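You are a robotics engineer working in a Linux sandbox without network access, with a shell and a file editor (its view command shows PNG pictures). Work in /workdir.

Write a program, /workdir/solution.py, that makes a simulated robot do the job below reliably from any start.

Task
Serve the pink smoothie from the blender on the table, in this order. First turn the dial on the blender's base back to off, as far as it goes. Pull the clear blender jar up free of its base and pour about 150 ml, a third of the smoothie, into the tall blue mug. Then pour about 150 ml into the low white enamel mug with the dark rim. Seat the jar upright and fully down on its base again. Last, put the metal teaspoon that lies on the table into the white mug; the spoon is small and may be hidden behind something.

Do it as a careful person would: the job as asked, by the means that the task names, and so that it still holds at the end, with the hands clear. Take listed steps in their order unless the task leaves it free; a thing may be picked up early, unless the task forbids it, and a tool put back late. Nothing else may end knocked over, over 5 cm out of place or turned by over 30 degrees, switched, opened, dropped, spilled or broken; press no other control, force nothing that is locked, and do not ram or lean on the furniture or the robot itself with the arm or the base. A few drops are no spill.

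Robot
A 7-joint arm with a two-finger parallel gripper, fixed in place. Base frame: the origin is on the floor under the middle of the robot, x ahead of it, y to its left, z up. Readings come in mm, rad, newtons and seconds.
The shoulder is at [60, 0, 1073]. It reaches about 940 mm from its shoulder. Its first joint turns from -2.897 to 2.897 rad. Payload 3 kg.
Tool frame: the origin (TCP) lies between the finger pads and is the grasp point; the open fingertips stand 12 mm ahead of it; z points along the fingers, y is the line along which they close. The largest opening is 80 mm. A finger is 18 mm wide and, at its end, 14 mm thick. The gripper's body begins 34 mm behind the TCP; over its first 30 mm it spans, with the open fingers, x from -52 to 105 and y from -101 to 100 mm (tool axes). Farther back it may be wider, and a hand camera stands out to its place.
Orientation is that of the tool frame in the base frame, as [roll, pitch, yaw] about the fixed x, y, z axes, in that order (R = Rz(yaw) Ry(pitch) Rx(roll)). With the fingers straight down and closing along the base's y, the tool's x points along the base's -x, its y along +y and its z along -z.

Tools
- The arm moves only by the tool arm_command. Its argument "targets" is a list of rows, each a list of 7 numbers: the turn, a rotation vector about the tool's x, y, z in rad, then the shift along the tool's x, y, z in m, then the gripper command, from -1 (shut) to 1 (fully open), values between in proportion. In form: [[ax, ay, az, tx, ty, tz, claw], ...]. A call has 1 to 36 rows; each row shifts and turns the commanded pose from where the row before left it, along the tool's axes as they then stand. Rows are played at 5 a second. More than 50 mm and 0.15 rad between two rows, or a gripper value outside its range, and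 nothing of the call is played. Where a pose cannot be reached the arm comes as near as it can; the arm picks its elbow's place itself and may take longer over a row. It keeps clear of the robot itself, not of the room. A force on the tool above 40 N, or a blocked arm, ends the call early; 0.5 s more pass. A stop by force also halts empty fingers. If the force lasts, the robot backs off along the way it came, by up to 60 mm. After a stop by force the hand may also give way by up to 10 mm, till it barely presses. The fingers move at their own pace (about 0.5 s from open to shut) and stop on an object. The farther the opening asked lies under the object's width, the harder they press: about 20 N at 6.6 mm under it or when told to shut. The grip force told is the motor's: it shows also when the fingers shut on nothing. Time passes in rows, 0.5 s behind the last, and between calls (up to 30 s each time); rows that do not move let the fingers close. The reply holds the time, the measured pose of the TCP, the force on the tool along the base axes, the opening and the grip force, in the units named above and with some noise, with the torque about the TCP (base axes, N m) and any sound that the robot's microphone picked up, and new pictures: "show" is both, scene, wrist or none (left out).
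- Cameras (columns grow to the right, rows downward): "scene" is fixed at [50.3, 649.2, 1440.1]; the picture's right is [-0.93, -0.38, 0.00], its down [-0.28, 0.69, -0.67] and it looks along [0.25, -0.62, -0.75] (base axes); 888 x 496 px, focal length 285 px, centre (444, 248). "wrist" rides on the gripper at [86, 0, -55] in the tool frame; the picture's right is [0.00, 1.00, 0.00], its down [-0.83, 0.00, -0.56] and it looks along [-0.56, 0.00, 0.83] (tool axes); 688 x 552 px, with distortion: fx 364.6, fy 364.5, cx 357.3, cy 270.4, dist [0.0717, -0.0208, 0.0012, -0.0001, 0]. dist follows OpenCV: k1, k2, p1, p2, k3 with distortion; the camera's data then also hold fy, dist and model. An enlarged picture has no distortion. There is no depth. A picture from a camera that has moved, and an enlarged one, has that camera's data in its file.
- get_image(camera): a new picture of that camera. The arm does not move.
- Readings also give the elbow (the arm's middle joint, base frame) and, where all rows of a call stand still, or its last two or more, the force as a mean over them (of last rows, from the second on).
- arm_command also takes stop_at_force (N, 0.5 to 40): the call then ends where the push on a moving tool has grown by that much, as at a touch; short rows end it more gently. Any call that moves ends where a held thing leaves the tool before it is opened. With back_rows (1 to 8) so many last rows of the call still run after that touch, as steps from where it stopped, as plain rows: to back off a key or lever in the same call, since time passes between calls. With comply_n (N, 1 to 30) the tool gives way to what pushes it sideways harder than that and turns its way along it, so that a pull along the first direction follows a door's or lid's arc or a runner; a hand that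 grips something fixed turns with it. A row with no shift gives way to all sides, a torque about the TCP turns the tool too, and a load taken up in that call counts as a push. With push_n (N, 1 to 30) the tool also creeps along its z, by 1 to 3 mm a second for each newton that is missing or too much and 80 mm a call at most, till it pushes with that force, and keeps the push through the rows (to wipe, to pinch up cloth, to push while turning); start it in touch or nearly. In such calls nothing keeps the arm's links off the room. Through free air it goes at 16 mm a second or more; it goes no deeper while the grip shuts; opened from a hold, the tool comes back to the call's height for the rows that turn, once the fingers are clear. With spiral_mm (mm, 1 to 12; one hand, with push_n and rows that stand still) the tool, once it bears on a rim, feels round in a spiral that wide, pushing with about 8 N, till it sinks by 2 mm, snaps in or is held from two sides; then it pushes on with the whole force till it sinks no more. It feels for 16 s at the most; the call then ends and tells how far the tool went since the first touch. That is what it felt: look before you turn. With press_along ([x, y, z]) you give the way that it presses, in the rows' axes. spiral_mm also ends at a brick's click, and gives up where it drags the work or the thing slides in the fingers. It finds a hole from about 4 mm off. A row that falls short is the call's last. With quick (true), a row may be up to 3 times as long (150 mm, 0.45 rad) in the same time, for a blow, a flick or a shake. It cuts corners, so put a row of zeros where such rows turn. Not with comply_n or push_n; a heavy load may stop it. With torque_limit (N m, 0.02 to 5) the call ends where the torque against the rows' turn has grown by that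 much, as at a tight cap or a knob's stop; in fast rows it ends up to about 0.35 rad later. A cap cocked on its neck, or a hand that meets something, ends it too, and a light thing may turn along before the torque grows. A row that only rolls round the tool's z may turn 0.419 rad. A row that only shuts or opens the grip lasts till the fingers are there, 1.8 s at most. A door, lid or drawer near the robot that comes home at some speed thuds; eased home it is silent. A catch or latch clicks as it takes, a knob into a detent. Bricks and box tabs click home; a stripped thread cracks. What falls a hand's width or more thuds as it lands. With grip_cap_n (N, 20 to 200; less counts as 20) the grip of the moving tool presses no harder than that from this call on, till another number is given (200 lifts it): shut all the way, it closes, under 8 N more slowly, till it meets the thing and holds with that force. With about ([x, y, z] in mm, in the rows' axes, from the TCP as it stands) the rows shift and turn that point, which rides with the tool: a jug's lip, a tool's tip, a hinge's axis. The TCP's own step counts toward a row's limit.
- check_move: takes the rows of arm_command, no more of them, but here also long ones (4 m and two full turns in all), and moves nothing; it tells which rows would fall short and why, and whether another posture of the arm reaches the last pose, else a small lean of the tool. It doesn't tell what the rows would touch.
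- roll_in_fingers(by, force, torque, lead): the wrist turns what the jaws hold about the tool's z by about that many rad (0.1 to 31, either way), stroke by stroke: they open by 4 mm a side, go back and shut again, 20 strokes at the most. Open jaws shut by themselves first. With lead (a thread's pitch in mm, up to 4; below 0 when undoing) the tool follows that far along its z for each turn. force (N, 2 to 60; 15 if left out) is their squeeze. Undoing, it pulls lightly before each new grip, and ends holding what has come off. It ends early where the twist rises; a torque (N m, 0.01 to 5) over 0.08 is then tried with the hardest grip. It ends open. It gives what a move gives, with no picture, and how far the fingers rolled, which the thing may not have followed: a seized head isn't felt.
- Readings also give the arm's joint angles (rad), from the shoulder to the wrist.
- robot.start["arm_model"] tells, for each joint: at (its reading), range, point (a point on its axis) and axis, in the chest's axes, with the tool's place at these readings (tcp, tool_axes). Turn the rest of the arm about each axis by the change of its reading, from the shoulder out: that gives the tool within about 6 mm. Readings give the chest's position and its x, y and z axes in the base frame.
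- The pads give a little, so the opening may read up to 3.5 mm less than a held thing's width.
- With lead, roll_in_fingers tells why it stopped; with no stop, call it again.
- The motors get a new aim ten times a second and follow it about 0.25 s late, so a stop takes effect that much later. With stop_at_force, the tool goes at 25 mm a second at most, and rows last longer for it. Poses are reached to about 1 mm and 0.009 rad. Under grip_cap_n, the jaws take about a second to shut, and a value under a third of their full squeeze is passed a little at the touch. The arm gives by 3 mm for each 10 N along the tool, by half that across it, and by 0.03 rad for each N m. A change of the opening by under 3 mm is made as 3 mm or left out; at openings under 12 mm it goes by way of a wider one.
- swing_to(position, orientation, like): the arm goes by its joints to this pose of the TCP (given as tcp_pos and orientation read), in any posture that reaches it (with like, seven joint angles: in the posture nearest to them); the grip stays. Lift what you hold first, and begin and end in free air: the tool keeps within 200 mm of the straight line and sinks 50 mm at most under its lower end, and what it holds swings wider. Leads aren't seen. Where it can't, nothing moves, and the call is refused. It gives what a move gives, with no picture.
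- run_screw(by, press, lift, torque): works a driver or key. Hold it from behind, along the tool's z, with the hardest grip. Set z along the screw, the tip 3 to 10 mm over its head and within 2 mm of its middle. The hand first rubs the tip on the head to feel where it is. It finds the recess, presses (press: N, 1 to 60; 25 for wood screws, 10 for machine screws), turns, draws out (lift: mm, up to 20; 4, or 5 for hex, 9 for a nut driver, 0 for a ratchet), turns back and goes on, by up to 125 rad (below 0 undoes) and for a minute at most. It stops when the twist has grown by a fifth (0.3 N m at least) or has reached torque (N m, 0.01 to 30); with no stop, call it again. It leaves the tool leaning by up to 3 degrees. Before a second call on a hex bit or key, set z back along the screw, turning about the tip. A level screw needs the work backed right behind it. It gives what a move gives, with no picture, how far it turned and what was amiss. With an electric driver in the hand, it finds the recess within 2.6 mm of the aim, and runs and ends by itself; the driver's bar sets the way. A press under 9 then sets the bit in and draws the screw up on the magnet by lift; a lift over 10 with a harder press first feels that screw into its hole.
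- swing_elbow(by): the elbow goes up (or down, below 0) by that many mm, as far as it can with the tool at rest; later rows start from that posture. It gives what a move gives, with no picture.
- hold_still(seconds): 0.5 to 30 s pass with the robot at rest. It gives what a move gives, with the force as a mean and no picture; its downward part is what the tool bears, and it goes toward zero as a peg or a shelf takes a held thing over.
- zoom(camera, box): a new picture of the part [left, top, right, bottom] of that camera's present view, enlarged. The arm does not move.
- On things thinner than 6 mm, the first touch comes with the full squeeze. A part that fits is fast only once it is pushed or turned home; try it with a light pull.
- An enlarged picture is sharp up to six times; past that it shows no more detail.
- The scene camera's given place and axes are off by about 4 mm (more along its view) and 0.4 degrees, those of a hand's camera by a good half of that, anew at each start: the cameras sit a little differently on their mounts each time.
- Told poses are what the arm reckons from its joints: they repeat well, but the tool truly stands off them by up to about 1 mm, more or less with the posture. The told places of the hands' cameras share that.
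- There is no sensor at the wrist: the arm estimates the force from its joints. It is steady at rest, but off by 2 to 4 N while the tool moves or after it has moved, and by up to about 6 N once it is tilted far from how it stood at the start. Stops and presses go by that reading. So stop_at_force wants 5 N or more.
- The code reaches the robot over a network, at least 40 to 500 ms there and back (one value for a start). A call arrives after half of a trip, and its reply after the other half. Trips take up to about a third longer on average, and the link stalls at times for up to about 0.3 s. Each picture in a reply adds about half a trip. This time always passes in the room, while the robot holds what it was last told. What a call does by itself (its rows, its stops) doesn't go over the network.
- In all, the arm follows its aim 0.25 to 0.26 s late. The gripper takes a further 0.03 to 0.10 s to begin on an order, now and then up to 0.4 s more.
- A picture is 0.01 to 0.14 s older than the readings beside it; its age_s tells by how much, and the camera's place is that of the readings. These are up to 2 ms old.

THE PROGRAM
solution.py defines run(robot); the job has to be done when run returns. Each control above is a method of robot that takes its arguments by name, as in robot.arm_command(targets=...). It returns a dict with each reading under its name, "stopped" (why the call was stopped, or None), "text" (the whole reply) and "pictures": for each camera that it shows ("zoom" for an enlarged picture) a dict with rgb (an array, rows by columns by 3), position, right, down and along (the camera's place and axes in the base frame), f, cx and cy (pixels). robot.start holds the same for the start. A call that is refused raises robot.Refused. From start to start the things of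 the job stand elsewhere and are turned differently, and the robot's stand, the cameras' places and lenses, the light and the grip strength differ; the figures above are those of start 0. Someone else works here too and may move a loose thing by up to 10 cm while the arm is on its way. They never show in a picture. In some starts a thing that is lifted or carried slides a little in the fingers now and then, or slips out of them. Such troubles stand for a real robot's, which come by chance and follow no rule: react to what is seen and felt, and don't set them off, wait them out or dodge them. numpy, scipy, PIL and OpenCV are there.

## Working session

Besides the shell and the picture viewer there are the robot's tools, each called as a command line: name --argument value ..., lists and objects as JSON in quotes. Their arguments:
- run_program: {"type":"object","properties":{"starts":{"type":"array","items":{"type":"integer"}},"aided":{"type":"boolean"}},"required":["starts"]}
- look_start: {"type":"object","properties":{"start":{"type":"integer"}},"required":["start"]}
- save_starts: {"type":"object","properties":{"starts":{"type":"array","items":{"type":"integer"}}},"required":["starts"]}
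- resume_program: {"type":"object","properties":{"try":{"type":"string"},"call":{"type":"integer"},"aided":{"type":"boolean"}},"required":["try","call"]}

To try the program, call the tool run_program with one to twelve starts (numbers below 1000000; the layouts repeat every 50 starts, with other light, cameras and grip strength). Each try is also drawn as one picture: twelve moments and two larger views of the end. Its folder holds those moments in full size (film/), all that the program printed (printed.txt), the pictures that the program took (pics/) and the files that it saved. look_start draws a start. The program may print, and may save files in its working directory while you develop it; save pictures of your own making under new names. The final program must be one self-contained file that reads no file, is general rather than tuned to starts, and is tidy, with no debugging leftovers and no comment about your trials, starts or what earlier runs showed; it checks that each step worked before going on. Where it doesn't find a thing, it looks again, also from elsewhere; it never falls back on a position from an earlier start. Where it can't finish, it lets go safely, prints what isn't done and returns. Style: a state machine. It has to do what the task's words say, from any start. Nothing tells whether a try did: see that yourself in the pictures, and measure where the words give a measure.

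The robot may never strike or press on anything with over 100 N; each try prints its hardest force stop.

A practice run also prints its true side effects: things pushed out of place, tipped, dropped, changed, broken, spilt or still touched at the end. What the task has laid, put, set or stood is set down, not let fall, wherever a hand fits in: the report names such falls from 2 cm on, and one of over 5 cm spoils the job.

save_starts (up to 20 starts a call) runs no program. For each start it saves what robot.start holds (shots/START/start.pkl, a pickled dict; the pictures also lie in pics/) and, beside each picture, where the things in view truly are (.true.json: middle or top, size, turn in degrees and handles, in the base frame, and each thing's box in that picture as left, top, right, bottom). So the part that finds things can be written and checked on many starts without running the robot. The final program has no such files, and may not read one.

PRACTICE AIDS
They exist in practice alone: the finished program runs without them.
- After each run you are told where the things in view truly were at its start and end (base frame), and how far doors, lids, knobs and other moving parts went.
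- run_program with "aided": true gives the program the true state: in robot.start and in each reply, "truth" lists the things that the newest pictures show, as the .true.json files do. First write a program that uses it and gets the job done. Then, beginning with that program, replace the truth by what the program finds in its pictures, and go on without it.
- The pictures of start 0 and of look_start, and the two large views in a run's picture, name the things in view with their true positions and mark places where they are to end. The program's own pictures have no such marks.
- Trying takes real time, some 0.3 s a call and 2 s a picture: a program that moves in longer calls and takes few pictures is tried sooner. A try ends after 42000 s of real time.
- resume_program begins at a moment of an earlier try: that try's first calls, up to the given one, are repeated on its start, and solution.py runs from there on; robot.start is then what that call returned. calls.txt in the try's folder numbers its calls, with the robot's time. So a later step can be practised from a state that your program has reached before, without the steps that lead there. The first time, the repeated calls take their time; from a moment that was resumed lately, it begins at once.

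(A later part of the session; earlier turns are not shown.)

```bash
cd /workdir; cat src/p60_look.py src/p70_jar.py
```

```text
# ---------------------------------------------------------------- looking round

class Table:
    """What is known of the things on the table, and the looks that tell it."""

    def __init__(self, arm):
        self.arm, self.room = arm, arm.room
        self.blender = None  # the foot of its axis
        self.smoothie = None  # ml in the jar
        self.knobs = []  # ways that the dial may face
        self.dial, self.dial_angle = None, None
        self.jar_way, self.jar_views = None, []
        self.blue = Mug('blue', height=125, radius=39, bore=34.3, floor=5, handle_width=10)
        self.white = Mug('white', height=80, radius=43, bore=39, floor=3, handle_width=12.6)
        self.mugs = self.blue, self.white
        self.spoon = None  # its middle, and the way its bowl points
        self.spoon_marks = []  # cylinders round wherever it has been seen
        self.views = []  # the latest overviews
        self.wide_view, self.close_view = None, None  # of the thing that was last looked at

    @property
    def front(self):
        """The way from the blender to the robot."""
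        return bearing(-self.blender)

    def note_blender(self, dial_way):
        at = self.blender
        self.room.put('blender', *[(at + heading(dial_way + k) * 50, 48, 0, 62) for k in (45, 135, 225, 315)],
                      (at, 83, 0, 85), (at, 72, 0, 108), (at, 65, 0, 156), (at + heading(dial_way) * 86, 20, 40, 82))
        self.room.clear_ground('blender', at, 95)
        self.room.clear_ground('dial', at + heading(dial_way) * 150, 110)

    def note_jar(self, way):
        at, self.jar_way = self.blender, way
        self.room.put('jar', (at, 66, SEAT, 300), (at, 75, 300, SEAT + JAR_HEIGHT), (at - heading(way) * 90, 25, 180, 340))
        self.room.clear_ground('jar', at - heading(way) * 400, 300)

    def note_mug(self, mug):
        handle = [(mug.at, 78)] if mug.handle is None else [(mug.at + heading(mug.handle) * r, 12) for r in (50, 67)]
        self.room.put(mug.name, (mug.at, mug.radius + 1, 0, mug.height), *[(*h, 0, mug.height - 10) for h in handle])
        self.room.clear_ground(mug.name, mug.at, 90)

    def note_spoon(self, at, way):
        self.spoon = at, way
        self.spoon_marks += [(*(at + heading(way) * x)[:2], 17, TABLE, TABLE + 20) for x in SPOON_SKIN[:, 0]]
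        self.room.clear_ground('spoon', at, 200)

    def blender_guesses(self):
        """Rough places of the blender: first from where the arm stands, then from a sweep round the robot."""
        def spotted(pictures):
            found = sorted((f for p in pictures for f in spot_smoothie(p)), key=lambda f: -f[1])
            return [at for at, quality in found if quality > 0.6 and apart(at, UP) < 950][:2]

        yield from spotted([self.arm.picture('scene'), self.arm.picture()])
        for way in (45, -10, 100, -65, 150, -120):
            eyes = [heading(way) * out + UP * (TABLE + 620) for out in (400, 480)]
            if self.arm.aim(heading(way) * 650 + UP * (TABLE + 185), eyes):
                yield from spotted([self.arm.picture()])

    def side_view(self, near, side):
        """A close view of the blender from one side; None if there is no room for it."""
        eyes = [near + heading(bearing(-near) + side + d) * 300 + UP * 520 for d in (0, -15, 15)]
        return self.arm.close_up(near + UP * 190, 210) if self.arm.aim(near + UP * 190, eyes, (0, 1, 1)) else None

    def look_at_blender(self, near, sides):
        """Takes the measure of the blender and its jar from some sides; tells whether it is there."""
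        views = []
        for side in sides:
            view = self.side_view(near, side)
            if view:
                found = [at for at, _ in spot_smoothie(view) if apart(at, near) < 130]
                if not found:
                    return False
                near, views = found[0], views + [view]
        if len(views) < 2:
            return False
        at, level, quality = fit_smoothie(views, near, 45)
        knobs = spot_knob(views, at)
        if quality < 0.25 or not knobs:
            return False
        self.blender, self.smoothie, self.knobs, self.jar_views = at, smoothie_volume(0, level), knobs, views
        self.note_blender(knobs[0])
        self.note_jar(spot_jar_handle(views, at))
        return True

    def find_jar_handle(self, sides):
        self.jar_views += filter(None, (self.side_view(self.blender, side) for side in sides))
        if not self.jar_views:
            raise Trouble('the jar is not in sight')
        self.note_jar(spot_jar_handle(self.jar_views, self.blender))

    def overviews(self, sides, out):
        views = []
        for side in sides:
            spot = self.blender + heading(self.front + side) * out
            if self.arm.aim(spot, [spot + UP * 570 + heading(self.front) * s for s in (1, 60, 120)], (0, 0.5, 1)):
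                views.append(self.arm.picture())
        return views

    def search(self, spot, examine):
        """Looks closely at the likeliest places in the last overviews, then in new ones, then in wider ones."""
        for sides, out in ((None, 0), ((0, -65, 65), 220), ((0, -45, 45, -95, 95, -140, 140), 320)):
            if sides:
                self.views = self.overviews(sides, out)
            found = [(f[0], f[-1]) for view in self.views for f in spot(view)]
            likely = peaks(np.array([at for at, _ in found]), np.array([q for _, q in found]), 0.0, 60)
            if any(examine(at) for at, _ in likely):
                return True
        return False

    def look_down(self, target, height):
        """Sets the camera over a target, or as nearly over it as there is room."""
        eyes = np.vstack([heading(self.front), circle(6) * 70, circle(6) * 130]) + target + UP * height
        return self.arm.aim(target, list(eyes), np.repeat((0, 2, 4), (1, 6, 6)))

    def spot_mug(self, picture, mug, near, reach, least, tinted=False):
        """Sightings of a mug that leave room for the blender and the other mug."""
        others = [other.at for other in self.mugs if other is not mug and other.at is not None]
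        return [(at, quality) for at, quality in spot_mug(picture, mug, near, reach, least, tinted)
                if apart(at, self.blender) > 110 and all(apart(at, other) > 60 for other in others)]

    def look_at_mug(self, mug, near):
        """Takes the measure of a mug from above; tells whether it stands near a place."""
        for _ in range(3):
            if not self.look_down(near + UP * mug.height, 280):
                return False
            wide = self.arm.picture()
            found = self.spot_mug(wide, mug, near, 130, 0.4)
            if not found:
                return False
            near, aimed = found[0][0], near
            if apart(near, aimed) < 30:
                close = self.arm.close_up(near + UP * mug.height, 95)
                found = self.spot_mug(close, mug, near, 12, 0.45)
                if not found:
                    return False
                same = mug.at is not None and apart(mug.at, found[0][0]) < 8
                mug.at = found[0][0]
                handle = find_handle(close, mug)
                mug.handle = mug.handle if handle is None and same else handle
                self.note_mug(mug)
                self.wide_view, self.close_view = wide, close
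                return True
        return False

    def confirm_mug(self, mug):
        """Makes sure, from where the hand is, that a mug still stands where it was seen; gives its place."""
        found = self.spot_mug(self.arm.close_up(mug.top, 70), mug, mug.at, 10, 0.45)
        if not found or apart(found[0][0], mug.at) > 8:
            raise Trouble(f'the {mug.name} mug is no longer there')
        return found[0][0]

    def find_mug(self, mug):
        if mug.at is not None and self.look_at_mug(mug, mug.at):
            return
        if not self.search(lambda view: self.spot_mug(view, mug, self.blender, 520, 0.25),
                           lambda at: self.look_at_mug(mug, at)):
            raise Trouble(f'the {mug.name} mug is not in sight')

    def measure_serving(self, mug):
        """The ml in a mug, from a slanted view; None if that is unclear."""
        slant = 0.55 * 2 * mug.bore / (mug.height - 40)
        eyes = [mug.top + unit(UP + way * min(slant, 0.7)) * 270 for way in circle(12)]
        eyes = [eye for eye in eyes if self.room.in_sight(eye, mug.top, (mug.name,), 40)]
        if not self.arm.aim(mug.top, eyes):
            return None
        picture = self.arm.close_up(mug.top, 70)
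        found = self.spot_mug(picture, mug, mug.at, 12, 0.4)
        return fit_serving(picture, replace(mug, at=found[0][0])) if found else None

    def read_dial(self):
        """Finds the dial's pose and how far it stands from off."""
        for way in self.knobs:
            at = dial_pose(self.blender, way)[0]
            eyes = [(at + turn(heading(way + side - 90), rise) @ heading(way + side) * 340,
                     abs(side) / 20 + abs(rise - 45) / 15) for side in range(-70, 71, 10) for rise in (40, 50, 60, 70)]
            eyes = [eye for eye in eyes if self.room.in_sight(eye[0], at + heading(way) * 6, margin=1)]
            eyes = sorted(eyes, key=lambda eye: eye[1])[:10]
            if eyes and self.arm.aim(at, *zip(*eyes)):
                way, out, angle, quality = fit_dial(self.arm.close_up(at, 60), self.blender, way)
                if quality > 0.5:
                    self.knobs, self.dial, self.dial_angle = [way], dial_pose(self.blender, way, out), angle
                    self.note_blender(way)
                    return
        raise Trouble('the dial is not in sight')

    def litter_map(self, centre, radius, own_parts):
        """A function that tells how little bare the table is within a radius of places, but for a thing's own parts."""
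        places = grid(centre, 320, 4)
        odd = spot_litter(*table_behind(self.views + [self.wide_view], self.room, places, centre))
        odd[to_cylinders(places + UP, own_parts) < 8] = 0
        return map_reader(places, cv2.filter2D(odd, -1, disc(radius / 4) / disc(radius / 4).sum()))

    @contextmanager
    def minding_clutter(self, centre):
        """Keeps clear of the unknown things that the latest pictures show round a place."""
        places = grid(centre + UP * 60, 320, 4)
        patches = spot_clutter(*table_behind(self.views + [self.wide_view], self.room, places, centre, self.spoon_marks))
        inside, outside = (np.minimum(cv2.distanceTransform(p, cv2.DIST_L2, 5), 100) for p in (patches, 1 - patches))
        self.room.clutter = map_reader(places, 4 * (inside - outside) + 10)
        try:
            yield
        finally:
            self.room.clutter = None

    def parking_places(self, mug, arm_spheres):
        """Bare places for a mug that are clear of the arm at work, the best first, each with the lift it takes."""
        self.find_mug(mug)
        goals = grid(mug.at, 260, 8).reshape(-1, 3)
        ways = mug.at + np.linspace(0.2, 1, 11)[:, None, None] * (goals - mug.at)
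        on_way = self.litter_map(mug.at, 48, self.room.things[mug.name][:1])(ways)
        parts = np.array(self.room.things[mug.name])
        shifted = (goals - mug.at) * [1, 1, 0]
        clear = (to_cylinders(arm_spheres[:, :3] - shifted[:, None], parts) - arm_spheres[:, 3]).min(1)
        with self.minding_clutter(mug.at), self.room.without(mug.name):
            free = np.min([self.room.to_things(ways - mug.at + [x, y, TABLE + 50]) - r for x, y, r, *_ in parts], (0, 1))
        cost = apart(goals, mug.at) + 2000 * on_way[-1] + 300 * on_way.max(0) + np.interp(free, (0, 10, 30), (400, 120, 0))
        fit = (clear > 24) & (free > 0) & (on_way[-1] < 0.1)
        return [(goal, 12 if on_way[:, apart(goals, goal).argmin()].max() < 0.08 else 19)
                for goal, _ in peaks(goals[fit], -cost[fit], -np.inf, 40, 14)]

    def look_at_spoon(self, near, least=0.68):
        """Takes the measure of the spoon from above; tells whether it lies near a place."""
        if not self.look_down(near, 330):
            return False
        self.wide_view = self.arm.picture()
        found = spot_spoon(self.arm.close_up(near, 170), near, 170, 0.35)
        for at, way, _ in found[:2]:
            at, way, quality = fit_spoon(self.arm.close_up(at, 95), at, way)
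            if quality > least:
                self.note_spoon(at, way)
                return True
        return False

    def find_spoon(self):
        if self.spoon and self.look_at_spoon(self.spoon[0], 0.61):
            return
        middle = self.blender + heading(self.front) * 100
        if not self.search(lambda view: spot_spoon(view, middle, 420), self.look_at_spoon):
            raise Trouble('the spoon is not in sight')


# ---------------------------------------------------------------- handling the jar

SERVING = 150.0  # ml
FIRM_HOLD = np.array([PINCH[2] + 0.3, DEPTH + 0.5, 0, 0, 0, 0])


class Jar:
    """Grips, lifts, pours and seats the jar.

    The pinch alone cannot bear the jar's weight on the long lever of its handle. So the jar is first tipped on its
    seat till the handle's lower corner rests on the hand's body, and it stays propped so while it is carried.
    """

    def __init__(self, table):
        self.table, self.arm, self.room = table, table.arm, table.room
        self.seat = None  # the place of its foot when it is fully down
        self.nudge = 0.0  # how far past its seat it is aimed, after its foot has caught on the collar
        self.stands = None  # how it stands on the base, as for jar_on_base
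        self.hold = FIRM_HOLD  # how it hangs in the hand, as for jar_in_hand
        self.lean = None  # of the tool, at the grip
        self.trail = []  # the stances by which it came from over its seat
        self.gripped = False
        self.seated = True

    @property
    def held(self):
        return self.gripped and self.arm.width > 9

    @property
    def nearly_lost(self):
        return self.hold[1] > 7

    @property
    def slant(self):
        return np.hypot(*self.stands[1:3])

    @property
    def in_collar(self):
        return self.slant < 3.2

    @property
    def in_hand(self):
        return squared(jar_in_hand(self.hold))

    @property
    def stance(self):
        (at, facing), (foot, axes) = self.arm.pose, self.in_hand
        return stance_of((at + facing @ foot, facing @ axes))

    @property
    def base(self):
        return self.table.blender + UP * SEAT

    def pour_room(self, mug, start, postures, ways):
        """The room left when pouring into a mug from a stance, for each posture and each way."""
        onset, last = (tilt_that_keeps(self.table.smoothie - poured) for poured in (0, 2 * SERVING))
        paths = []
        for way in ways:
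            stances = [start] + pour_stances(mug, way, onset, last)
            paths.append([holding(carried(stance), self.in_hand)
                          for stance in stances_through(stances[:2], 5) + stances_through(stances[1:], 2)])
        with self.room.without('jar'), self.arm.loaded(in_tool(JAR_SKIN, self.in_hand)):
            which = np.tile(np.arange(len(ways)), len(postures))
            margin, _ = self.arm.rehearse(np.repeat(postures, len(ways), 0), paths, which, (mug.name,))
        return margin.reshape(len(postures), -1)

    def go_beside(self, mugs):
        """Goes to the handle's side, in a posture that leaves room to lift the jar and to serve these mugs."""
        way, leans, self.hold = self.table.jar_way, (16, 24), FIRM_HOLD
        paths = [lift_path(self.base, way, lean) for lean in leans]
        options = self.arm.options(paths, ('jar',), 60)
        which, margin, traces = (part[np.argsort(-options[1])[:20]] for part in options)
        (at, facing), (foot, axes) = paths[0][-1], self.in_hand
        start = stance_of((at + facing @ foot, facing @ axes))
        for mug in mugs:
            margin = np.minimum(margin, self.pour_room(mug, start, traces[:, -1], way + np.arange(-70, 101, 10)).max(1))
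        choice = self.arm.take(which, margin, traces, 100 / np.clip(margin, 1, 30))
        if choice is None:
            raise Trouble('there is no room to take the jar')
        self.lean = leans[choice]

    def look(self, earlier=()):
        """Finds how the jar stands on its base, from one more picture; gives the pictures."""
        pictures, way = [*earlier, self.arm.close_up(self.base + UP * 150, 130)], self.table.jar_way
        guesses = [((way, 0, 0, 0, 0), (6, 0.3, 0.3, 3, 3))]
        if not self.seated:
            guesses.append(((way, 5, 0, 0, 0), (6, 7, 4, 7, 7)))
        stands, quality = max((sight_on_base(pictures, self.base, *guess, self.arm.rng) for guess in guesses),
                              key=lambda fit: fit[1])
        if quality < 0.35:
            raise Trouble('the jar does not stand as expected')
        self.stands = stands
        self.table.note_jar(stands[0])
        return pictures

    def pinch_pose(self):
        way, tilt = self.stands[:2]
        return pinching(jar_on_base(self.base, self.stands), PINCH, way, min(self.lean, 46 - tilt))

    def grip(self, mugs):
        arm, table = self.arm, self.table
        self.go_beside(mugs)
        if table.jar_views:
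            table.jar_views.append(arm.close_up(self.base + UP * 150, 160))
            way = spot_jar_handle(table.jar_views, table.blender)
            if abs(wrap(way - table.jar_way)) > 10:
                raise Trouble('the handle points another way')
        beside, pictures = arm.pose, self.look()
        table.jar_views = []
        before = moved(self.pinch_pose(), heading(table.jar_way) * -45)
        arm.opening = 44
        with arm.way_back(before, beside):
            arm.move([before], speed=100, spin=25)
            arm.move([self.pinch_pose()], stop_at_force=10)
            self.look(pictures)
            arm.move([self.pinch_pose()], stop_at_force=10)
            if not 12 < arm.grip(0) < 19:
                arm.grip(44)
                raise Trouble('the fingers missed the handle')
        if self.seat is None:
            self.seat = jar_on_base(self.base, self.stands)[0]
        self.gripped = True

    def raise_up(self):
        way, tilt = self.stands[:2]
        at, facing = self.arm.pose
        first, *path = lift_path(self.seat, way, np.degrees(np.arcsin(facing[2, 2])), max(tilt, 0))[2:]
        *tipping, lifted = (moved(pose, at - first[0]) for pose in path)
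        self.seated, self.trail = False, []
        self.arm.move(tipping, speed=25, spin=12)
        self.arm.move([lifted], speed=30)
        self.trail = [self.stance]
        self.room.put('jar')

    def check_hold(self):
        """Looks how the jar hangs in the hand; tells whether it still hangs as it was gripped."""
        (at, facing), (foot, axes) = self.arm.pose, self.in_hand
        picture = self.arm.close_up(at + facing @ (foot + axes[:, 2] * 185), 105)
        hold, quality = sight_in_hand(picture, self.hold, (6, 5, 2, 8, 1.2, 0.5), self.arm.rng)
        if quality < 0.25 or not self.held:
            raise Trouble('the jar is not in the hand as expected')
        firm = np.abs(hold - FIRM_HOLD)[:2].max() < 5
        if firm:
            hold, _ = sight_in_hand(picture, np.r_[FIRM_HOLD[:2], hold[2:]], (0.7, 2, 2, 3, 1, 0.5), self.arm.rng)
        self.hold = hold
        return firm

    def carry(self, stances, parts=4, **pace):
        legs = stances_through([self.stance, *stances], parts)
        self.arm.move([holding(carried(stance), self.in_hand) for stance in legs], **pace)
        if not self.held:
            raise Trouble('the jar left the hand')

    def carry_back(self):
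        """Stops any flow, and takes the jar back over its seat."""
        stance, safe_tilt = self.stance, tilt_that_keeps(self.table.smoothie) - 8
        if stance[4] > safe_tilt:
            rise = 15 + lip_rise(stance[4]) - lip_rise(safe_tilt)
            self.carry([np.r_[stance[:2], stance[2] + max(rise, 0), stance[3], safe_tilt]], 1, speed=60, spin=12)
        self.carry(self.trail[::-1])
        del self.trail[1:]

    def sight_mug(self, mug):
        """Makes sure through the jar that the mug still stands where it was seen."""
        found = self.table.spot_mug(self.arm.close_up(mug.top, 170), mug, mug.at, 115, 0.15, tinted=True)
        if not any(apart(at, mug.at) < 10 and quality > 0.9 * found[0][1] for at, quality in found):
            raise Trouble(f'the {mug.name} mug is no longer there')

    def pour(self, mug):
        table = self.table
        onset, last = (tilt_that_keeps(table.smoothie - poured) for poured in (0, SERVING - mug.served))
        start = self.stance
        ways = start[3] + np.arange(-70, 101, 5)
        margin = self.pour_room(mug, start, self.arm.joints[None], ways)[0]
        if margin.max() < 5:
            raise Trouble(f'there is no room to pour into the {mug.name} mug')
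        margin = np.minimum(margin, np.convolve(np.clip(margin, -20, 35), np.ones(3) / 3, 'same'))
        way = ways[np.argmax(margin - 0.05 * np.abs(ways - start[3]))]
        high, look, ready, *_ = pour_stances(mug, way, onset, last)
        self.trail.append(high)
        self.carry([high, look])
        self.sight_mug(mug)
        if not self.check_hold():
            raise Trouble('the jar slid in the fingers')
        self.carry([ready], 1, speed=100, spin=15)
        self.tip(mug, way, onset, last)
        self.carry_back()

    def tip(self, mug, way, onset, last):
        """Tips the jar over the mug in ever smaller steps, since what has run out cannot be taken back."""
        mug.stained = True
        for short in (1.5, 0, 0, 0):
            if not self.check_hold():
                raise Trouble('the jar slid in the fingers')
            if self.stance[4] > last - 0.3:
                break
            self.carry([over_mug(mug, way, last - short, onset)], 1, speed=30, spin=4, rest=0 if short else 4)
        self.arm.call('hold_still', seconds=2.5)
        poured = self.table.smoothie - kept_at(self.stance[4])
        mug.served, self.table.smoothie = mug.served + poured, self.table.smoothie - poured

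    def set_down(self):
        """Lowers the jar's far edge into the collar and lets the jar tip back till it stands."""
        arm, way = self.arm, self.table.jar_way
        if self.trail:
            self.carry_back()
        with suppress(Trouble):
            self.check_hold()
        foot, axes = hold = self.in_hand
        propped = propped_lean(*self.hold[:2]) + self.hold[2]
        tilt = np.clip(propped - 34.5, 18, LIFT_TILT)
        seat = self.seat + heading(way) * self.nudge
        path = rocking_path(seat, way, (UP * 3 - foot) @ axes, (tilt, 0), (propped - tilt, self.lean + 4))
        tipped = holding(rocked(seat, way, tilt), hold)
        if self.trail:
            arm.move([moved(tipped, heading(way) * -3 + UP * 25)], speed=60, spin=15)
        self.trail = []
        arm.follow([moved(tipped, UP * 4)], stop_at_force=15)
        arm.follow(path[1:], spin=12, stop_at_force=20)
        self.look()
        if not self.in_collar:
            self.nudge += 2.5 if self.stands[1] > 0 else -2.5

    def let_sink(self):
        """Lets the jar that has slipped, and leans on the hand, sink back onto its seat."""
        self.arm.grip(44)
        path = lift_path(self.seat, self.table.jar_way, self.lean)[:1:-1]
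        self.arm.follow([pose for pose in path if pose[0][2] < self.arm.pose[0][2] + 2], spin=12, stop_at_force=25)

    def release(self):
        way = self.table.jar_way
        self.arm.grip(44)
        self.gripped = False
        self.table.note_jar(way)
        before, beside = moved(self.arm.pose, heading(way) * -50), lift_path(self.base, way, 0)[0]
        self.arm.move([before, beside], speed=60, spin=25)
        self.look()
        self.seated = self.slant < 1.3
```

```bash
cd /workdir; cat src/p75_spoon.py src/p80_job.py; cat dev/h17.py dev/h2.py dev/spy.py dev/mk.sh
```

```text
# ---------------------------------------------------------------- handling the spoon

SPOON_PLACES = {-35: 0, -20: 1.5, -50: 3}  # along the handle, each with the cost of a pinch there
SPOON_GRIPS = list(product(SPOON_PLACES, (0, 8, 16, 30, 42), (1, -1)))  # as for spoon_pinch
FLAT = 'flat things',


class Spoon:
    """Takes the spoon from the table and stands it in the white mug."""

    def __init__(self, table):
        self.table, self.arm, self.room = table, table.arm, table.room
        self.grips = []  # those with which there is room to put it into the mug
        self.barred = set()  # those that have failed where it lies now
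        self.tried_at = None
        self.grip, self.path = None, None  # by which it was taken
        self.hemmed_in = False  # there was no way to it, so the hand feels its way through a narrower one

    @property
    def held(self):
        return self.grip is not None and self.arm.width > 1

    @property
    def need(self):
        """The room that the hand needs near the spoon."""
        return -2 if self.hemmed_in else 5

    def minding_clutter(self):
        return nullcontext() if self.hemmed_in else self.table.minding_clutter(self.table.spoon[0])

    def drop_paths(self, grip):
        """Paths that stand the spoon in the mug with the fingertips over the rim."""
        slopes = [slope for slope in (54, 62, 70, 78) if (70 - grip[0]) * np.sin(np.radians(slope)) > 87]
        return [spoon_drop_path(self.table.white, way, slope, grip) for way in range(0, 360, 30) for slope in slopes]

    def low_carry(self, posture, grip):
        """A path from a posture low over the table to the mug, and the path into it; None if there is no room."""
        arm, start = self.arm, [part[0] for part in self.arm.kin.tool_pose(posture[None])]
        aside = heading(bearing((start[0] + self.table.white.at) / 2 - self.table.blender))
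        bows = 0 * UP, UP * 50, aside * 50, aside * 50 + UP * 100, aside * 110
        plans = list(product(self.drop_paths(grip), bows))
        carries, which = [bowed_path(start, drop[0], bow) for drop, bow in plans], np.arange(len(plans))
        with arm.loaded(spoon_load(grip)):
            on_way, traces = arm.rehearse(np.tile(posture, (len(plans), 1)), carries, which)
        with arm.loaded(NO_LOAD):
            margin = np.minimum(on_way - 5, arm.rehearse(traces[:, -1], [drop for drop, _ in plans], which)[0])
        costs = [np.linalg.norm(bow) / 30 + np.linalg.norm(offset(start, drop[0])[0]) for drop, bow in plans]
        best = np.argmin(costs + 60 / np.clip(margin, 0.1, 40))
        return (carries[best], plans[best][0]) if margin[best] > 8 else None

    def go_to_pick(self):
        """Goes over the spoon in a posture that suits the pinch and the way on; gives the grip, or None."""
        arm, (at, way) = self.arm, self.table.spoon
        grips = [grip for grip in self.grips if grip not in self.barred]
        if not grips:
            return None
        which, margin, traces = arm.options([spoon_pick_path(at, way, grip) for grip in grips], FLAT, 24)
        costs = np.array([SPOON_PLACES[place] + abs(lean - 15) / 15 for place, lean, _ in grips])[which]
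        fit = [k for k in np.argsort(costs + 60 / np.clip(margin, 1, 30)) if margin[k] > self.need]
        for k in fit[:10] + fit[10::3][:20]:
            costs[k] -= 5 * bool(self.low_carry(traces[k, 0], grips[which[k]]))
        choice = arm.take(which, margin, traces, costs, self.need)
        return None if choice is None else grips[choice]

    def pick(self):
        """Pinches the handle by its edges and lifts the spoon; tells whether there was room to do so."""
        arm = self.arm
        if self.barred and apart(self.tried_at, self.table.spoon[0]) > 20:
            self.barred.clear()
        self.tried_at = self.table.spoon[0]
        self.grips = [grip for grip in SPOON_GRIPS if arm.options(self.drop_paths(grip), tries=4)[1].max() > 10]
        if not self.grips:
            raise Trouble('the white mug is out of reach')
        with self.minding_clutter():
            grip = self.go_to_pick()
        if grip is None:
            return False
        high, near, pinch = self.path = spoon_pick_path(*self.table.spoon, grip)
        arm.opening = 30
        with arm.way_back(high):
            stopped = arm.follow([near], stop_at_force=12)
            if stopped:
                self.barred |= {grip} if stopped == FELL_SHORT else {g for g in self.grips if g[2] == grip[2]}
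                raise Trouble(stopped)
            arm.move([moved(pinch, UP * 5)], stop_at_force=10)
            if arm.touch(pinch) > 4:
                raise Trouble('the fingers met something over the table')
            arm.follow([moved(arm.pose, UP * 0.7)])
            low = arm.pose
            if not 4.5 < arm.grip(0) < 12 or arm.follow([near], speed=40, rest=3) or arm.width < 4.5:
                arm.follow([moved(low, UP * 3)], speed=40)
                arm.grip(30)
                self.barred |= {g for g in self.grips if g[0] <= grip[0]}  # the handle lies lower toward its end
                raise Trouble('the spoon does not lie flat between the fingers')
        self.grip, arm.load = grip, spoon_load(grip)
        arm.follow([high], speed=100)
        return True

    def drags(self, place):
        """Shifts and spins about a place on the spoon that take it over bare table to more room, each with a cost."""
        at, way = self.table.spoon
        spot, spins = at + heading(way) * place, range(-70, 71, 35) if place == SPOON_BOWL else [0]
        moves = np.array([[x, y, spin] for x, y, _ in grid(0 * UP, 160, 10).reshape(-1, 3) for spin in spins])
        shifts, spins = moves * [1, 1, 0], moves[:, 2]

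        def placed(spheres, share):
            return spot + shifts[:, None] * share + (spheres[:, :3] - X * place) @ turn(UP, -(way + spins * share))

        swath = np.stack([placed(SPOON_SKIN, share) for share in np.linspace(0, 1, 7)], 1)
        gaps = self.room.to_things(swath) - SPOON_SKIN[:, 3]
        free = gaps.min((1, 2)) > min(gaps[0, 0].min() - 2, 3)
        odd = self.table.litter_map(spot, 20, self.table.spoon_marks)(swath)
        hands = [in_tool(np.vstack([HAND_SKIN, WRIST_SKIN]), spoon_pinch(*grip)) for grip in self.grips]
        room = np.max([(self.room.to_things(placed(hand, 1)) - hand[:, 3]).min(1) for hand in hands], 0)
        size = apart(shifts, 0 * UP) + np.abs(spins) / 2
        cost = size + 1500 * odd[:, -1].max(1) + 200 * odd.max((1, 2)) + np.interp(room, (-40, 5, 15, 30), (500, 300, 60, 0))
        fit = free & (room > min(room[size.argmin()] + 5, 25)) & (size > 15) & (odd[:, -1].max(1) < 0.2)
        drags = [(move * [1, 1, 0], move[2], -score) for move, score in peaks(moves[fit], -cost[fit], -np.inf, 30, 20)]
        return [(shift, spin, cost + 300 * (not self.can_pick(spot + shift - heading(way + spin) * place, way + spin)))
                for shift, spin, cost in drags]

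    def can_pick(self, at, way):
        return self.arm.options([spoon_pick_path(at, way, grip) for grip in self.grips], FLAT, 6)[1].max() > 10

    def go_over(self, place):
        """Goes to the start of a drag by a place on the spoon; gives its path, or None if there is no room."""
        arm, (at, way) = self.arm, self.table.spoon
        spot = at + heading(way) * place
        hands = [(way + skew, lean, side) for skew, lean, side in product(range(0, 360, 15), (0, 12, 25, 35, 45), (1, -1))
                 if place == SPOON_BOWL or lean == 0 or abs(skew % 180 - 90) > 20]
        margin = arm.options([spoon_drag_path(spot, 0 * UP, 0, *hand)[:3] for hand in hands], FLAT, 6)[1]
        margin = margin.reshape(len(hands), -1).max(1)
        plans = list(product(self.drags(place), [hands[k] for k in np.argsort(-margin)[:24] if margin[k] > self.need]))
        paths = [spoon_drag_path(spot, shift, spin, *hand) for (shift, spin, _), hand in plans]
        choice = arm.go_to_start(paths, [drag[2] / 20 for drag, _ in plans], FLAT, self.need)
        if choice is None:
            return None
        shift, spin, _ = plans[choice][0]
        self.table.spoon = spot + shift - heading(way + spin) * place, way + spin
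        return paths[choice]

    def drag(self):
        """Draws the spoon out of a tight spot with the shut fingertips; tells whether there was room to do so."""
        arm = self.arm
        self.barred.clear()
        with self.minding_clutter():
            path = next(filter(None, map(self.go_over, (SPOON_BOWL, 0, -25, -45, -58))), None)
        if path is None:
            return False
        high, near, press, there, clear = path
        arm.grip(0)
        with arm.way_back(high):
            arm.move([near], stop_at_force=12)
            if not 1.5 < arm.touch(press, 6) < 17:
                raise Trouble('the fingers missed the spoon')
        lift = UP * (arm.pose[0][2] - press[0][2] - 1.5)
        arm.follow([moved(press, lift)])
        arm.follow([moved(there, lift)], spin=20, stop_at_force=18)
        arm.move([moved(arm.pose, clear[0] - there[0])], speed=100)
        self.hemmed_in = False
        return True

    def carry(self):
        """Takes the spoon over the mug, low over the table if there is room; gives the path into the mug."""
        arm, plan = self.arm, self.low_carry(self.arm.joints, self.grip)
        if plan:
            arm.move(plan[0])
            return plan[1]
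        paths = self.drop_paths(self.grip)
        with arm.loaded(NO_LOAD):
            options = arm.options(paths, tries=24)
        choice = arm.take(*options, need=5)
        if choice is None:
            raise Trouble('there is no room to put the spoon in')
        return paths[choice]

    def put_in(self, wary):
        arm, mug = self.arm, self.table.white
        if not self.held:
            raise Trouble('the spoon slipped out')
        high, near, down, clear = self.carry()
        with arm.way_back(high):
            arm.move([near], stop_at_force=12)
            if wary and glimpse_mug(arm.close_up(mug.top, 70), mug) < 0.12:
                raise Trouble('the white mug does not show under the spoon')
        arm.follow([down], speed=15, stop_at_force=7)
        self.let_go()
        arm.follow([backed(arm.pose, 30), clear], speed=80)

    def let_go(self):
        self.arm.grip(28)
        self.grip, self.arm.load = None, NO_LOAD

    def lay_back(self):
        """Lays a spoon that is still in the hand back where it lay."""
        if self.held and self.arm.go_to_start([self.path], ignore=FLAT, need=-20, tries=40) is not None:
            high, near, pinch = self.path
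            self.arm.follow([near], speed=80)
            self.arm.touch(moved(pinch, UP))
            self.let_go()
            self.arm.follow([high], speed=100)

# ---------------------------------------------------------------- the job

class State(Enum):
    FIND_BLENDER = auto()
    FIND_MUGS = auto()
    READ_DIAL = auto()
    MAKE_ROOM = auto()
    TURN_DIAL = auto()
    RETURN_MUGS = auto()
    FIND_HANDLE = auto()
    GRIP_JAR = auto()
    LIFT_JAR = auto()
    POUR = auto()
    SEAT_JAR = auto()
    RELEASE_JAR = auto()
    CHECK_SERVINGS = auto()
    PICK_SPOON = auto()
    DRAG_SPOON = auto()
    FREE_SPOON = auto()
    PLACE_SPOON = auto()
    FIND_WHITE_MUG = auto()
    CHECK_SPOON = auto()
    GIVE_UP = auto()
    END = auto()


# Where the job goes on after trouble in a state; other states are simply tried again.
AFTER_TROUBLE = {
    State.READ_DIAL: State.FIND_BLENDER,
    State.MAKE_ROOM: State.FIND_MUGS,
    State.TURN_DIAL: State.FIND_MUGS,
    State.GRIP_JAR: State.FIND_HANDLE,
    State.LIFT_JAR: State.SEAT_JAR,
    State.POUR: State.SEAT_JAR,
    State.RELEASE_JAR: State.FIND_HANDLE,
    State.DRAG_SPOON: State.PICK_SPOON,
    State.FREE_SPOON: State.PICK_SPOON,
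    State.PLACE_SPOON: State.FIND_WHITE_MUG,
    State.GIVE_UP: State.END,
}
MOST_VISITS = 12
SIDES = (-45, 45), (-80, 5, 80), (-110, -25, 60)  # from which the blender is viewed, in turn
NEAR_DIAL = 'blender', 'flat things'  # what the hand comes close to while it turns the dial
HAND_ROOM = 12  # left between the hand and a mug while the dial is turned


class Job:
    """One method for each state; each gives the next state."""

    def __init__(self, robot):
        self.room = Room()
        self.arm = Arm(robot, self.room)
        self.table = Table(self.arm)
        self.jar = Jar(self.table)
        self.spoon = Spoon(self.table)
        self.visits = Counter()
        self.dial_off = False
        self.spoon_in_mug = False

    @property
    def thirsty(self):
        return [mug for mug in self.table.mugs if mug.served < 0.75 * SERVING]

    def find_blender(self):
        sides = SIDES[(self.visits[State.FIND_BLENDER] - 1) % 3]
        known = [] if self.table.blender is None else [self.table.blender]
        for guess in chain(known, self.table.blender_guesses()):
            if self.table.look_at_blender(guess, sides):
                return State.FIND_MUGS
        raise Trouble('the blender is not in sight')

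    def find_mugs(self):
        for mug in self.table.mugs[::-1]:
            self.table.find_mug(mug)
        return State.READ_DIAL

    def read_dial(self):
        self.table.read_dial()
        self.dial_off = self.visits[State.TURN_DIAL] > 0 and self.table.dial_angle < 7
        return State.RETURN_MUGS if self.dial_off else State.MAKE_ROOM

    def dial_paths(self):
        return [dial_path(self.table.dial, self.table.dial_angle, slope) for slope in (48, 55)]

    def make_room(self):
        """Sets aside a mug that stands where the hand has to go to turn the dial."""
        arm, room = self.arm, self.room
        if arm.options(self.dial_paths(), NEAR_DIAL, 30)[1].max() > HAND_ROOM + 2:
            return State.TURN_DIAL
        with room.without('blue'), room.without('white'):
            _, margin, traces = arm.options(self.dial_paths(), NEAR_DIAL, 30)
        if margin.max() < HAND_ROOM + 2:
            raise Trouble('the dial is out of reach')
        hand = arm.kin.spheres(traces[margin.argmax()])[:, arm.kin.hand]
        hand = np.column_stack([hand.reshape(-1, 3), np.tile(arm.kin.radii[arm.kin.hand], len(hand))])
        gaps = [(to_cylinders(hand[:, :3], room.things[mug.name]) - hand[:, 3]).min() for mug in self.table.mugs]
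        self.set_aside(self.table.mugs[np.argmin(gaps)], hand)
        return State.MAKE_ROOM

    def set_aside(self, mug, spheres):
        """Takes a mug to a bare place that is clear of some spheres."""
        if not any(self.shift_mug(mug, goal, lift, 10) for goal, lift in self.table.parking_places(mug, spheres)):
            raise Trouble(f'there is no place for the {mug.name} mug')

    def shift_mug(self, mug, goal, lift, need):
        """Takes a mug by its rim to a goal, just over the table; tells whether there was room to do so."""
        arm = self.arm
        grips = [(way, side) for way, side in product(arm.rng.uniform(0, 20) + np.arange(0, 360, 20), (1, -1))
< truncated lines 312-343 >
...   choice = arm.go_to_start(paths, ignore=NEAR_DIAL, need=HAND_ROOM, tries=30)
        if choice is None:
            raise Trouble('there is no room to turn the dial')
        far, near, start, *arc = paths[choice]
        _, up, out = self.table.dial[1].T
        arm.grip(0)
        try:
            arm.move([near], speed=70)
            arm.move([start], stop_at_force=10)
            arm.follow(arc, speed=6, rest=2, stop_at_force=5 + 5 * self.visits[State.TURN_DIAL])
        finally:
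            loose = moved(arm.pose, turn(out, 90) @ up * 4)
            arm.follow([loose, moved(loose, out * 25 + UP * 20), far], speed=50)
        return State.READ_DIAL

    def return_mugs(self):
        for mug in self.table.mugs:
            if mug.home is not None:
                self.table.find_mug(mug)
                if apart(mug.at, mug.home) > 12 and not self.shift_mug(mug, mug.home, mug.lift, 3):
                    raise Trouble(f'there is no room to put the {mug.name} mug back')
                if apart(mug.at, mug.home) > 12:
                    raise Trouble(f'the {mug.name} mug is not back in its place')
                mug.home = None
        return State.END if self.spoon_in_mug else State.GRIP_JAR

    def find_handle(self):
        self.table.find_jar_handle(SIDES[self.visits[State.FIND_HANDLE] % 3])
        return State.GRIP_JAR

    def grip_jar(self):
        for mug in self.thirsty:
            self.table.find_mug(mug)
        self.jar.grip(self.thirsty)
        return State.LIFT_JAR

    def lift_jar(self):
        self.jar.raise_up()
        if not self.jar.check_hold():
            raise Trouble('the jar slid in the fingers')
        return State.POUR if self.thirsty else State.SEAT_JAR

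    def pour(self):
        self.jar.pour(self.thirsty[0])
        return State.POUR if self.thirsty else State.SEAT_JAR

    def seat_jar(self):
        jar = self.jar
        if jar.held:
            jar.set_down()
            if jar.in_collar:
                return State.RELEASE_JAR
            if not jar.nearly_lost:
                return State.LIFT_JAR
        jar.let_sink()
        return State.RELEASE_JAR

    def release_jar(self):
        self.jar.release()
        return State.CHECK_SERVINGS if self.jar.seated and not self.thirsty else State.GRIP_JAR

    def check_servings(self):
        for mug in self.table.mugs:
            self.table.find_mug(mug)
            measured = self.table.measure_serving(mug)
            if measured is not None:
                self.table.smoothie += (mug.served - measured) / 2  # the error may lie in either reckoning
                mug.served = measured
        return State.GRIP_JAR if self.thirsty else State.PICK_SPOON

    def pick_spoon(self):
        self.table.find_spoon()
        return State.PLACE_SPOON if self.spoon.pick() else State.DRAG_SPOON

    def drag_spoon(self):
        if self.spoon.drag():
            return State.PICK_SPOON
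        self.spoon.hemmed_in = not self.spoon.hemmed_in
        return State.PICK_SPOON if self.spoon.hemmed_in else State.FREE_SPOON

    def free_spoon(self):
        """Sets the blue mug aside where it hems the spoon in."""
        at, blue = self.table.spoon[0], self.table.blue
        if apart(at, blue.at) > 170:
            raise Trouble('there is no room to take the spoon')
        self.set_aside(blue, np.array([[*(at + UP * 60), 110]]))
        return State.PICK_SPOON

    def place_spoon(self):
        self.spoon.put_in(wary=self.visits[State.PLACE_SPOON] % 2 == 1)  # the fingers may hide the mug
        return State.CHECK_SPOON

    def find_white_mug(self):
        if not self.spoon.held:
            self.spoon.let_go()
            return State.CHECK_SPOON
        self.table.find_mug(self.table.white)
        return State.PLACE_SPOON

    def check_spoon(self):
        self.table.find_mug(self.table.white)
        self.spoon_in_mug = metal_in_smoothie(self.table.close_view, self.table.white) > 25
        if not self.spoon_in_mug:
            return State.PICK_SPOON
        self.room.put('spoon', (self.table.white.at, 85, 60, 135))
        return State.RETURN_MUGS

    def give_up(self):
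        """Puts down what the hand holds, and puts back a mug that was set aside."""
        self.spoon.lay_back()
        if self.jar.gripped:
            self.seat_jar()
            self.jar.release()
        self.return_mugs()
        return State.END

    def undone(self):
        steps = [('turn the dial off', self.dial_off)]
        steps += [(f'fill the {mug.name} mug', mug not in self.thirsty) for mug in self.table.mugs]
        steps += [(f'put the {mug.name} mug back', mug.home is None) for mug in self.table.mugs]
        steps += [('seat the jar', self.jar.seated), ('put the spoon into the white mug', self.spoon_in_mug)]
        return [step for step, done in steps if not done]


def run(robot):
    job, state = Job(robot), State.FIND_BLENDER
    while state is not State.END:
        job.visits[state] += 1
        if job.visits[state] > MOST_VISITS:
            state = State.GIVE_UP
        try:
            state = getattr(job, state.name.lower())()
        except (Trouble, robot.Refused) as trouble:
            print(f'{state.name}: {trouble}')
            state = AFTER_TROUBLE.get(state, state)
    undone = job.undone()
    print(', '.join(f'{mug.served:.0f} ml in the {mug.name} mug' for mug in job.table.mugs))
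    print('Not done: ' + ', '.join(undone) if undone else 'The smoothie is served.')
from h2 import *
from h9 import Sim
import h9
for k in ('Arm','Table','Room','Job','Jar','Spoon','Trouble','State'): pass
def case(run,s):
    w=setup(run,s,'park')
    if w is None: return
    a,room,B,yaw,t,rec=w; a.robot=sim=Sim(a); t0=time.time()
    job=Job.__new__(Job); job.arm,job.room,job.table=a,room,t; job.visits=Counter(); job.spoon_in_mug=False; job.jar=Jar(t)
    t.confirm_mug=lambda m:m.at; t.smoothie=450; t.jar_way=yaw-30; t.note_jar(t.jar_way); t.note_blender(yaw-90)
    o='%d %4d'%(run,s); home=t.blue.at
    try:
        for k in range(4):
            if job.make_room() is State.TURN_DIAL: break
            o+=' park %.0f'%apart(home,t.blue.at)
        o+=' (%.0fs)'%(time.time()-t0); job.turn_dial(); o+=' dial'; job.return_mugs(); o+=' back'; t0=time.time()
        job.jar.go_beside(t.mugs); o+=' jar (%.0fs)'%(time.time()-t0)
    except Trouble as e: o+=' TROUBLE '+str(e)
    print(o,flush=True)
C=CASES+[(30,s) for s in (3003,3004,3035)]
for run,s in C[int(sys.argv[1])::2]: case(run,s)
from fake import *
import sys,os
def boxd(p,c,h,top):
    d=np.abs(p[...,:2]-c)-h; side=np.linalg.norm(np.maximum(d,0),axis=-1)+np.minimum(d.max(-1),0); over=p[...,2]-top
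    return np.hypot(np.maximum(side,0),np.maximum(over,0))+np.minimum(np.maximum(side,over),0)
def true_gap(P,B,yaw):
    p=(P-B)@turn(UP,8-yaw).T
    return np.min([boxd(p@turn(UP,-2).T,turn(UP,-2)[:2,:2]@[50,-505],[125,166],78),boxd(p,[175,-75],[63,50],111),boxd(p,[263,-178],[65,50],120),
        to_cylinders(p,[(295,-325,74,0,156),(45,-485,112,0,170),(-5,210,76,0,30)])],0)
def setup(run,s,kind):
    f=f'/workdir/tmp/h_{run}_{s}.pkl'
    if not os.path.exists(f):
        R=[r for r in rr(run,s) if r['pic'].get('dist') is not None or 'look_at_spoon' in r['who']]; pickle.dump(R,open(f,'wb'))
    R=pickle.load(open(f,'rb'))
    a,room,B,yaw,blue,white,sp=world(s%50)
    t=Table(a); t.blender=B; t.blue,t.white=blue,white; t.mugs=blue,white
    t.dial,t.dial_angle=dial_pose(B,yaw-90),60
    P=lambda r:Picture(r['pic'],mount_error=r['mount'])
    if kind=='park':
        w=[r for r in R if r['state']=='make_room' and 'look_at_mug' in r['who']]
    else: w=[r for r in R if 'look_at_spoon' in r['who'] and r['pic'].get('dist') is not None]
    if not w: return None
    w=w[0]; t.wide_view=P(w); t.views=[P(r) for r in R if 'overviews' in r['who'] and r['n']<w['n']][-3:]
    for m in t.mugs:
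        m.at,m.handle=w['mugs'][m.name][:2]; t.note_mug(m)
    t.find_mug=lambda m:None
    return a,room,B,yaw,t,w
def hand_at_dial(a,room,t):
    paths=[dial_path(t.dial,60,sl) for sl in (48,55)]
    with room.without('blue'),room.without('white'):
        _,margin,traces=a.options(paths,NEAR_DIAL,30)
    hand=a.kin.spheres(traces[margin.argmax()])[:,a.kin.hand]
    return np.column_stack([hand.reshape(-1,3),np.tile(a.kin.radii[a.kin.hand],len(hand))])
CASES=[(20,s) for s in (1,11,13,19,2,200,22,3,4,7)]+[(22,s) for s in (0,13,15,16,23,25,28,32,9)]+[(28,s) for s in (2006,2010,2014,2017,2021,2024,2026,2029,2030,2031)]
if __name__=='__main__':
  worst=[]
  for run,s in CASES:
    w=setup(run,s,'park')
    if w is None: continue
    a,room,B,yaw,t,rec=w; m=t.blue; hand=hand_at_dial(a,room,t)
    G=t.parking_places(m,hand); o=''
    sp=[r for r in pickle.load(open(f'/workdir/tmp/h_{run}_{s}.pkl','rb')) if 'coffee spoon' in r['truth']][0]['truth']['coffee spoon']
    SP=np.r_[sp['centre'][:2],760]+SPOON_SKIN[:,:3]@turn(UP,-sp['yaw'])
    for k,(g,lift) in enumerate(G[:3]):
        way=m.at+np.linspace(0.2,1,9)[:,None]*(g-m.at)+UP*60
        gap=min((true_gap(way,B,yaw)-39).min(),(true_gap(way+heading(m.handle if m.handle is not None else load(s%50)[1]["tall mug"]["yaw"])*68,B,yaw)-10).min())
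        edge=((g-B)@turn(UP,8-yaw).T)[0]+290-39
        o+=' | d%3.0f gap%4.0f edge%4.0f sp%4.0f l%d'%(apart(g,m.at),gap,edge,(apart(SP,g)-SPOON_SKIN[:,3]).min()-39,lift)
        if k==0: worst.append(gap)
    print(run,'%4d'%s,'%2d'%len(G),o)
  print(np.sort(worst).round())


# ===== development only =====
import os, sys, time, pickle, traceback
np.set_printoptions(suppress=True, precision=1, linewidth=200)
TRUTH = {}; NOW = {'state': '', 'n': 0, 'job': None}; REC = []
def start_no(): return int(os.getcwd().split('start')[-1])
def true_at(name):
    t = TRUTH.get({'blue': 'tall mug', 'white': 'enamel mug', 'spoon': 'coffee spoon'}[name])
    if t is None: return np.full(3, np.nan)
    c = np.r_[t['centre'][:2], 760.]
    return c if name == 'spoon' else c - heading(t['yaw']) * (t['size'][0] / 2 - (39 if name == 'blue' else 43))
class Spy:
    def __init__(s, robot):
        s._r = robot; s.start = robot.start; s.Refused = robot.Refused; s._t0 = time.time(); s._p = time.process_time()
        for x in robot.start.get('truth') or []: TRUTH[x['name']] = x
    def __getattr__(s, name):
        def call(**k):
            t = time.time(); cpu = time.process_time() - s._p
            if t - s._t0 > LIMIT: raise TimeoutError('real time guard')
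            NOW['n'] += 1
            try: r = getattr(s._r, name)(**k)
            except s.Refused as e:
                print('  #%d REFUSED' % NOW['n'], name, str(e)[:160]); s._p = time.process_time(); raise
            for x in r.get('truth') or []: TRUTH[x['name']] = x
            o = '  #%d %s t%.1f real%.0f cpu%.1f' % (NOW['n'], name, r.get('clock', -1), time.time() - s._t0, cpu)
            if name == 'swing_to': o += ' qerr %.2f' % np.abs(np.array(r['joint angles']) - k['like']).max()
            if name in ('arm_command', 'hold_still'):
                o += ' rows%d p%s F%s w%.1f' % (len(k.get('targets', [])), np.array(r['tcp_pos']), np.array(r['wrist_force']), r['grip_width'])
                o += ''.join(' | ' + l[:110] for l in r['text'].split('\n') if any(w in l for w in ('sound', 'heard', 'short', 'click')))
            if r.get('stopped'): o += ' STOP ' + r['stopped'][:90]
            for cam, p in (r.get('pictures') or {}).items():
                q = dict(p); q['rgb'] = cv2.imencode('.jpg', np.asarray(p['rgb'])[..., ::-1], [1, 96, cv2.IMWRITE_JPEG_SAMPLING_FACTOR, cv2.IMWRITE_JPEG_SAMPLING_FACTOR_444])[1]
                f = sys._getframe(); who = []
                while f and len(who) < 6: who.append(f.f_code.co_name); f = f.f_back
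                job = NOW['job']
                with open('rec.pkl', 'ab') as fh:
                    pickle.dump(dict(n=NOW['n'], state=NOW['state'], who=who[2:], pic=q, truth={t['name']: t for t in r.get('truth') or []},
                                     mount=np.median(job.arm.mount_errors, 0), pose=job.arm.pose, blender=job.table.blender,
                                     mugs={m.name: (m.at, m.handle, m.served) for m in job.table.mugs}, hold=job.jar.hold), fh)
                o += ' ' + '<'.join(who[3:6])
            print(o); s._p = time.process_time()
            return r
        return call
def trace(cls, name, after):
    f = getattr(cls, name)
    def g(self, *a, **k):
        r = f(self, *a, **k)
        try:
            o = after(self, r, *a)
            if not isinstance(o, str): print('   >', name, o)
        except Exception as e: print('   > trace error', name, repr(e))
        return r
    setattr(cls, name, g)
def true_B():
    j = TRUTH['blender jar']; return np.r_[j['centre'][:2], 760] + heading(j['yaw']) * 14.2
def jar_truth():
    j = TRUTH.get('blender jar', {}); return {k: j.get(k) for k in ('centre', 'yaw', 'tilt', 'handles')}
trace(Table, 'look_at_blender', lambda t, r, *a: (r, a[0], t.blender, t.smoothie, t.knobs, t.jar_way, TRUTH and t.blender is not None and t.blender - true_B()))
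trace(Table, 'look_at_mug', lambda t, r, m, near: (r, m.name, near, m.at, m.handle, m.at is not None and m.at - true_at(m.name)))
trace(Table, 'read_dial', lambda t, r: (t.dial_angle, t.dial[0], TRUTH.get('blender dial', {}).get('now')))
trace(Table, 'parking_places', lambda t, r, m, *a: [(g - m.at, l) for g, l in r])
trace(Table, 'look_at_spoon', lambda t, r, near: (r, near, t.spoon, t.spoon and t.spoon[0] - true_at('spoon')))
trace(Jar, 'look', lambda j, r, *a: (j.stands, jar_truth()))
trace(Jar, 'check_hold', lambda j, r: (r, j.hold, j.stance, jar_truth()))
trace(Jar, 'pour_room', lambda j, r, m, *a: (m.name, r.max(), r[0].round() if len(r) == 1 else ''))
def _state(name):
    f = getattr(Job, name)
    def g(self):
        NOW['state'] = name; NOW['job'] = self; print('==', name.upper(), self.arm.state['clock'])
        return f(self)
    setattr(Job, name, g)
LIMIT = 9000
_run = run
def run(robot):
    sys.stdout = open('log.txt', 'w', buffering=1)
    for st in State:
        if st is not State.END: _state(st.name.lower())
    try: _run(Spy(robot))
    except Exception: traceback.print_exc(file=sys.stdout)
trace(Table, 'spot_mug', lambda t, r, p, m, near, reach, *a: [(round(apart(at, near)), round(q, 2)) for at, q in r] if reach < 20 else '')
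trace(Table, 'measure_serving', lambda t, r, m: (m.name, 'reckoned %.0f' % m.served, 'measured', r and round(r), 'left %.0f' % t.smoothie))
trace(Spoon, 'go_over', lambda s, r, place: (place, r and r[3][0] - r[2][0], s.table.spoon, r and np.degrees(np.arccos(-r[2][1][2, 2]))))
trace(Spoon, 'pick', lambda s, r: (r, s.grip, s.arm.width))
trace(Arm, 'touch', lambda a, r, *x: round(r, 1))
trace(Jar, 'tip', lambda j, r, m, *a: (m.name, a, j.stance, m.served))
#!/bin/bash
# mk.sh [extra files] -> solution.py
cd /workdir; cat src/p*.py "$@" > solution.py; python3 -m pyflakes solution.py 2>/dev/null; python3 -c "import ast;ast.parse(open('solution.py').read())"
```

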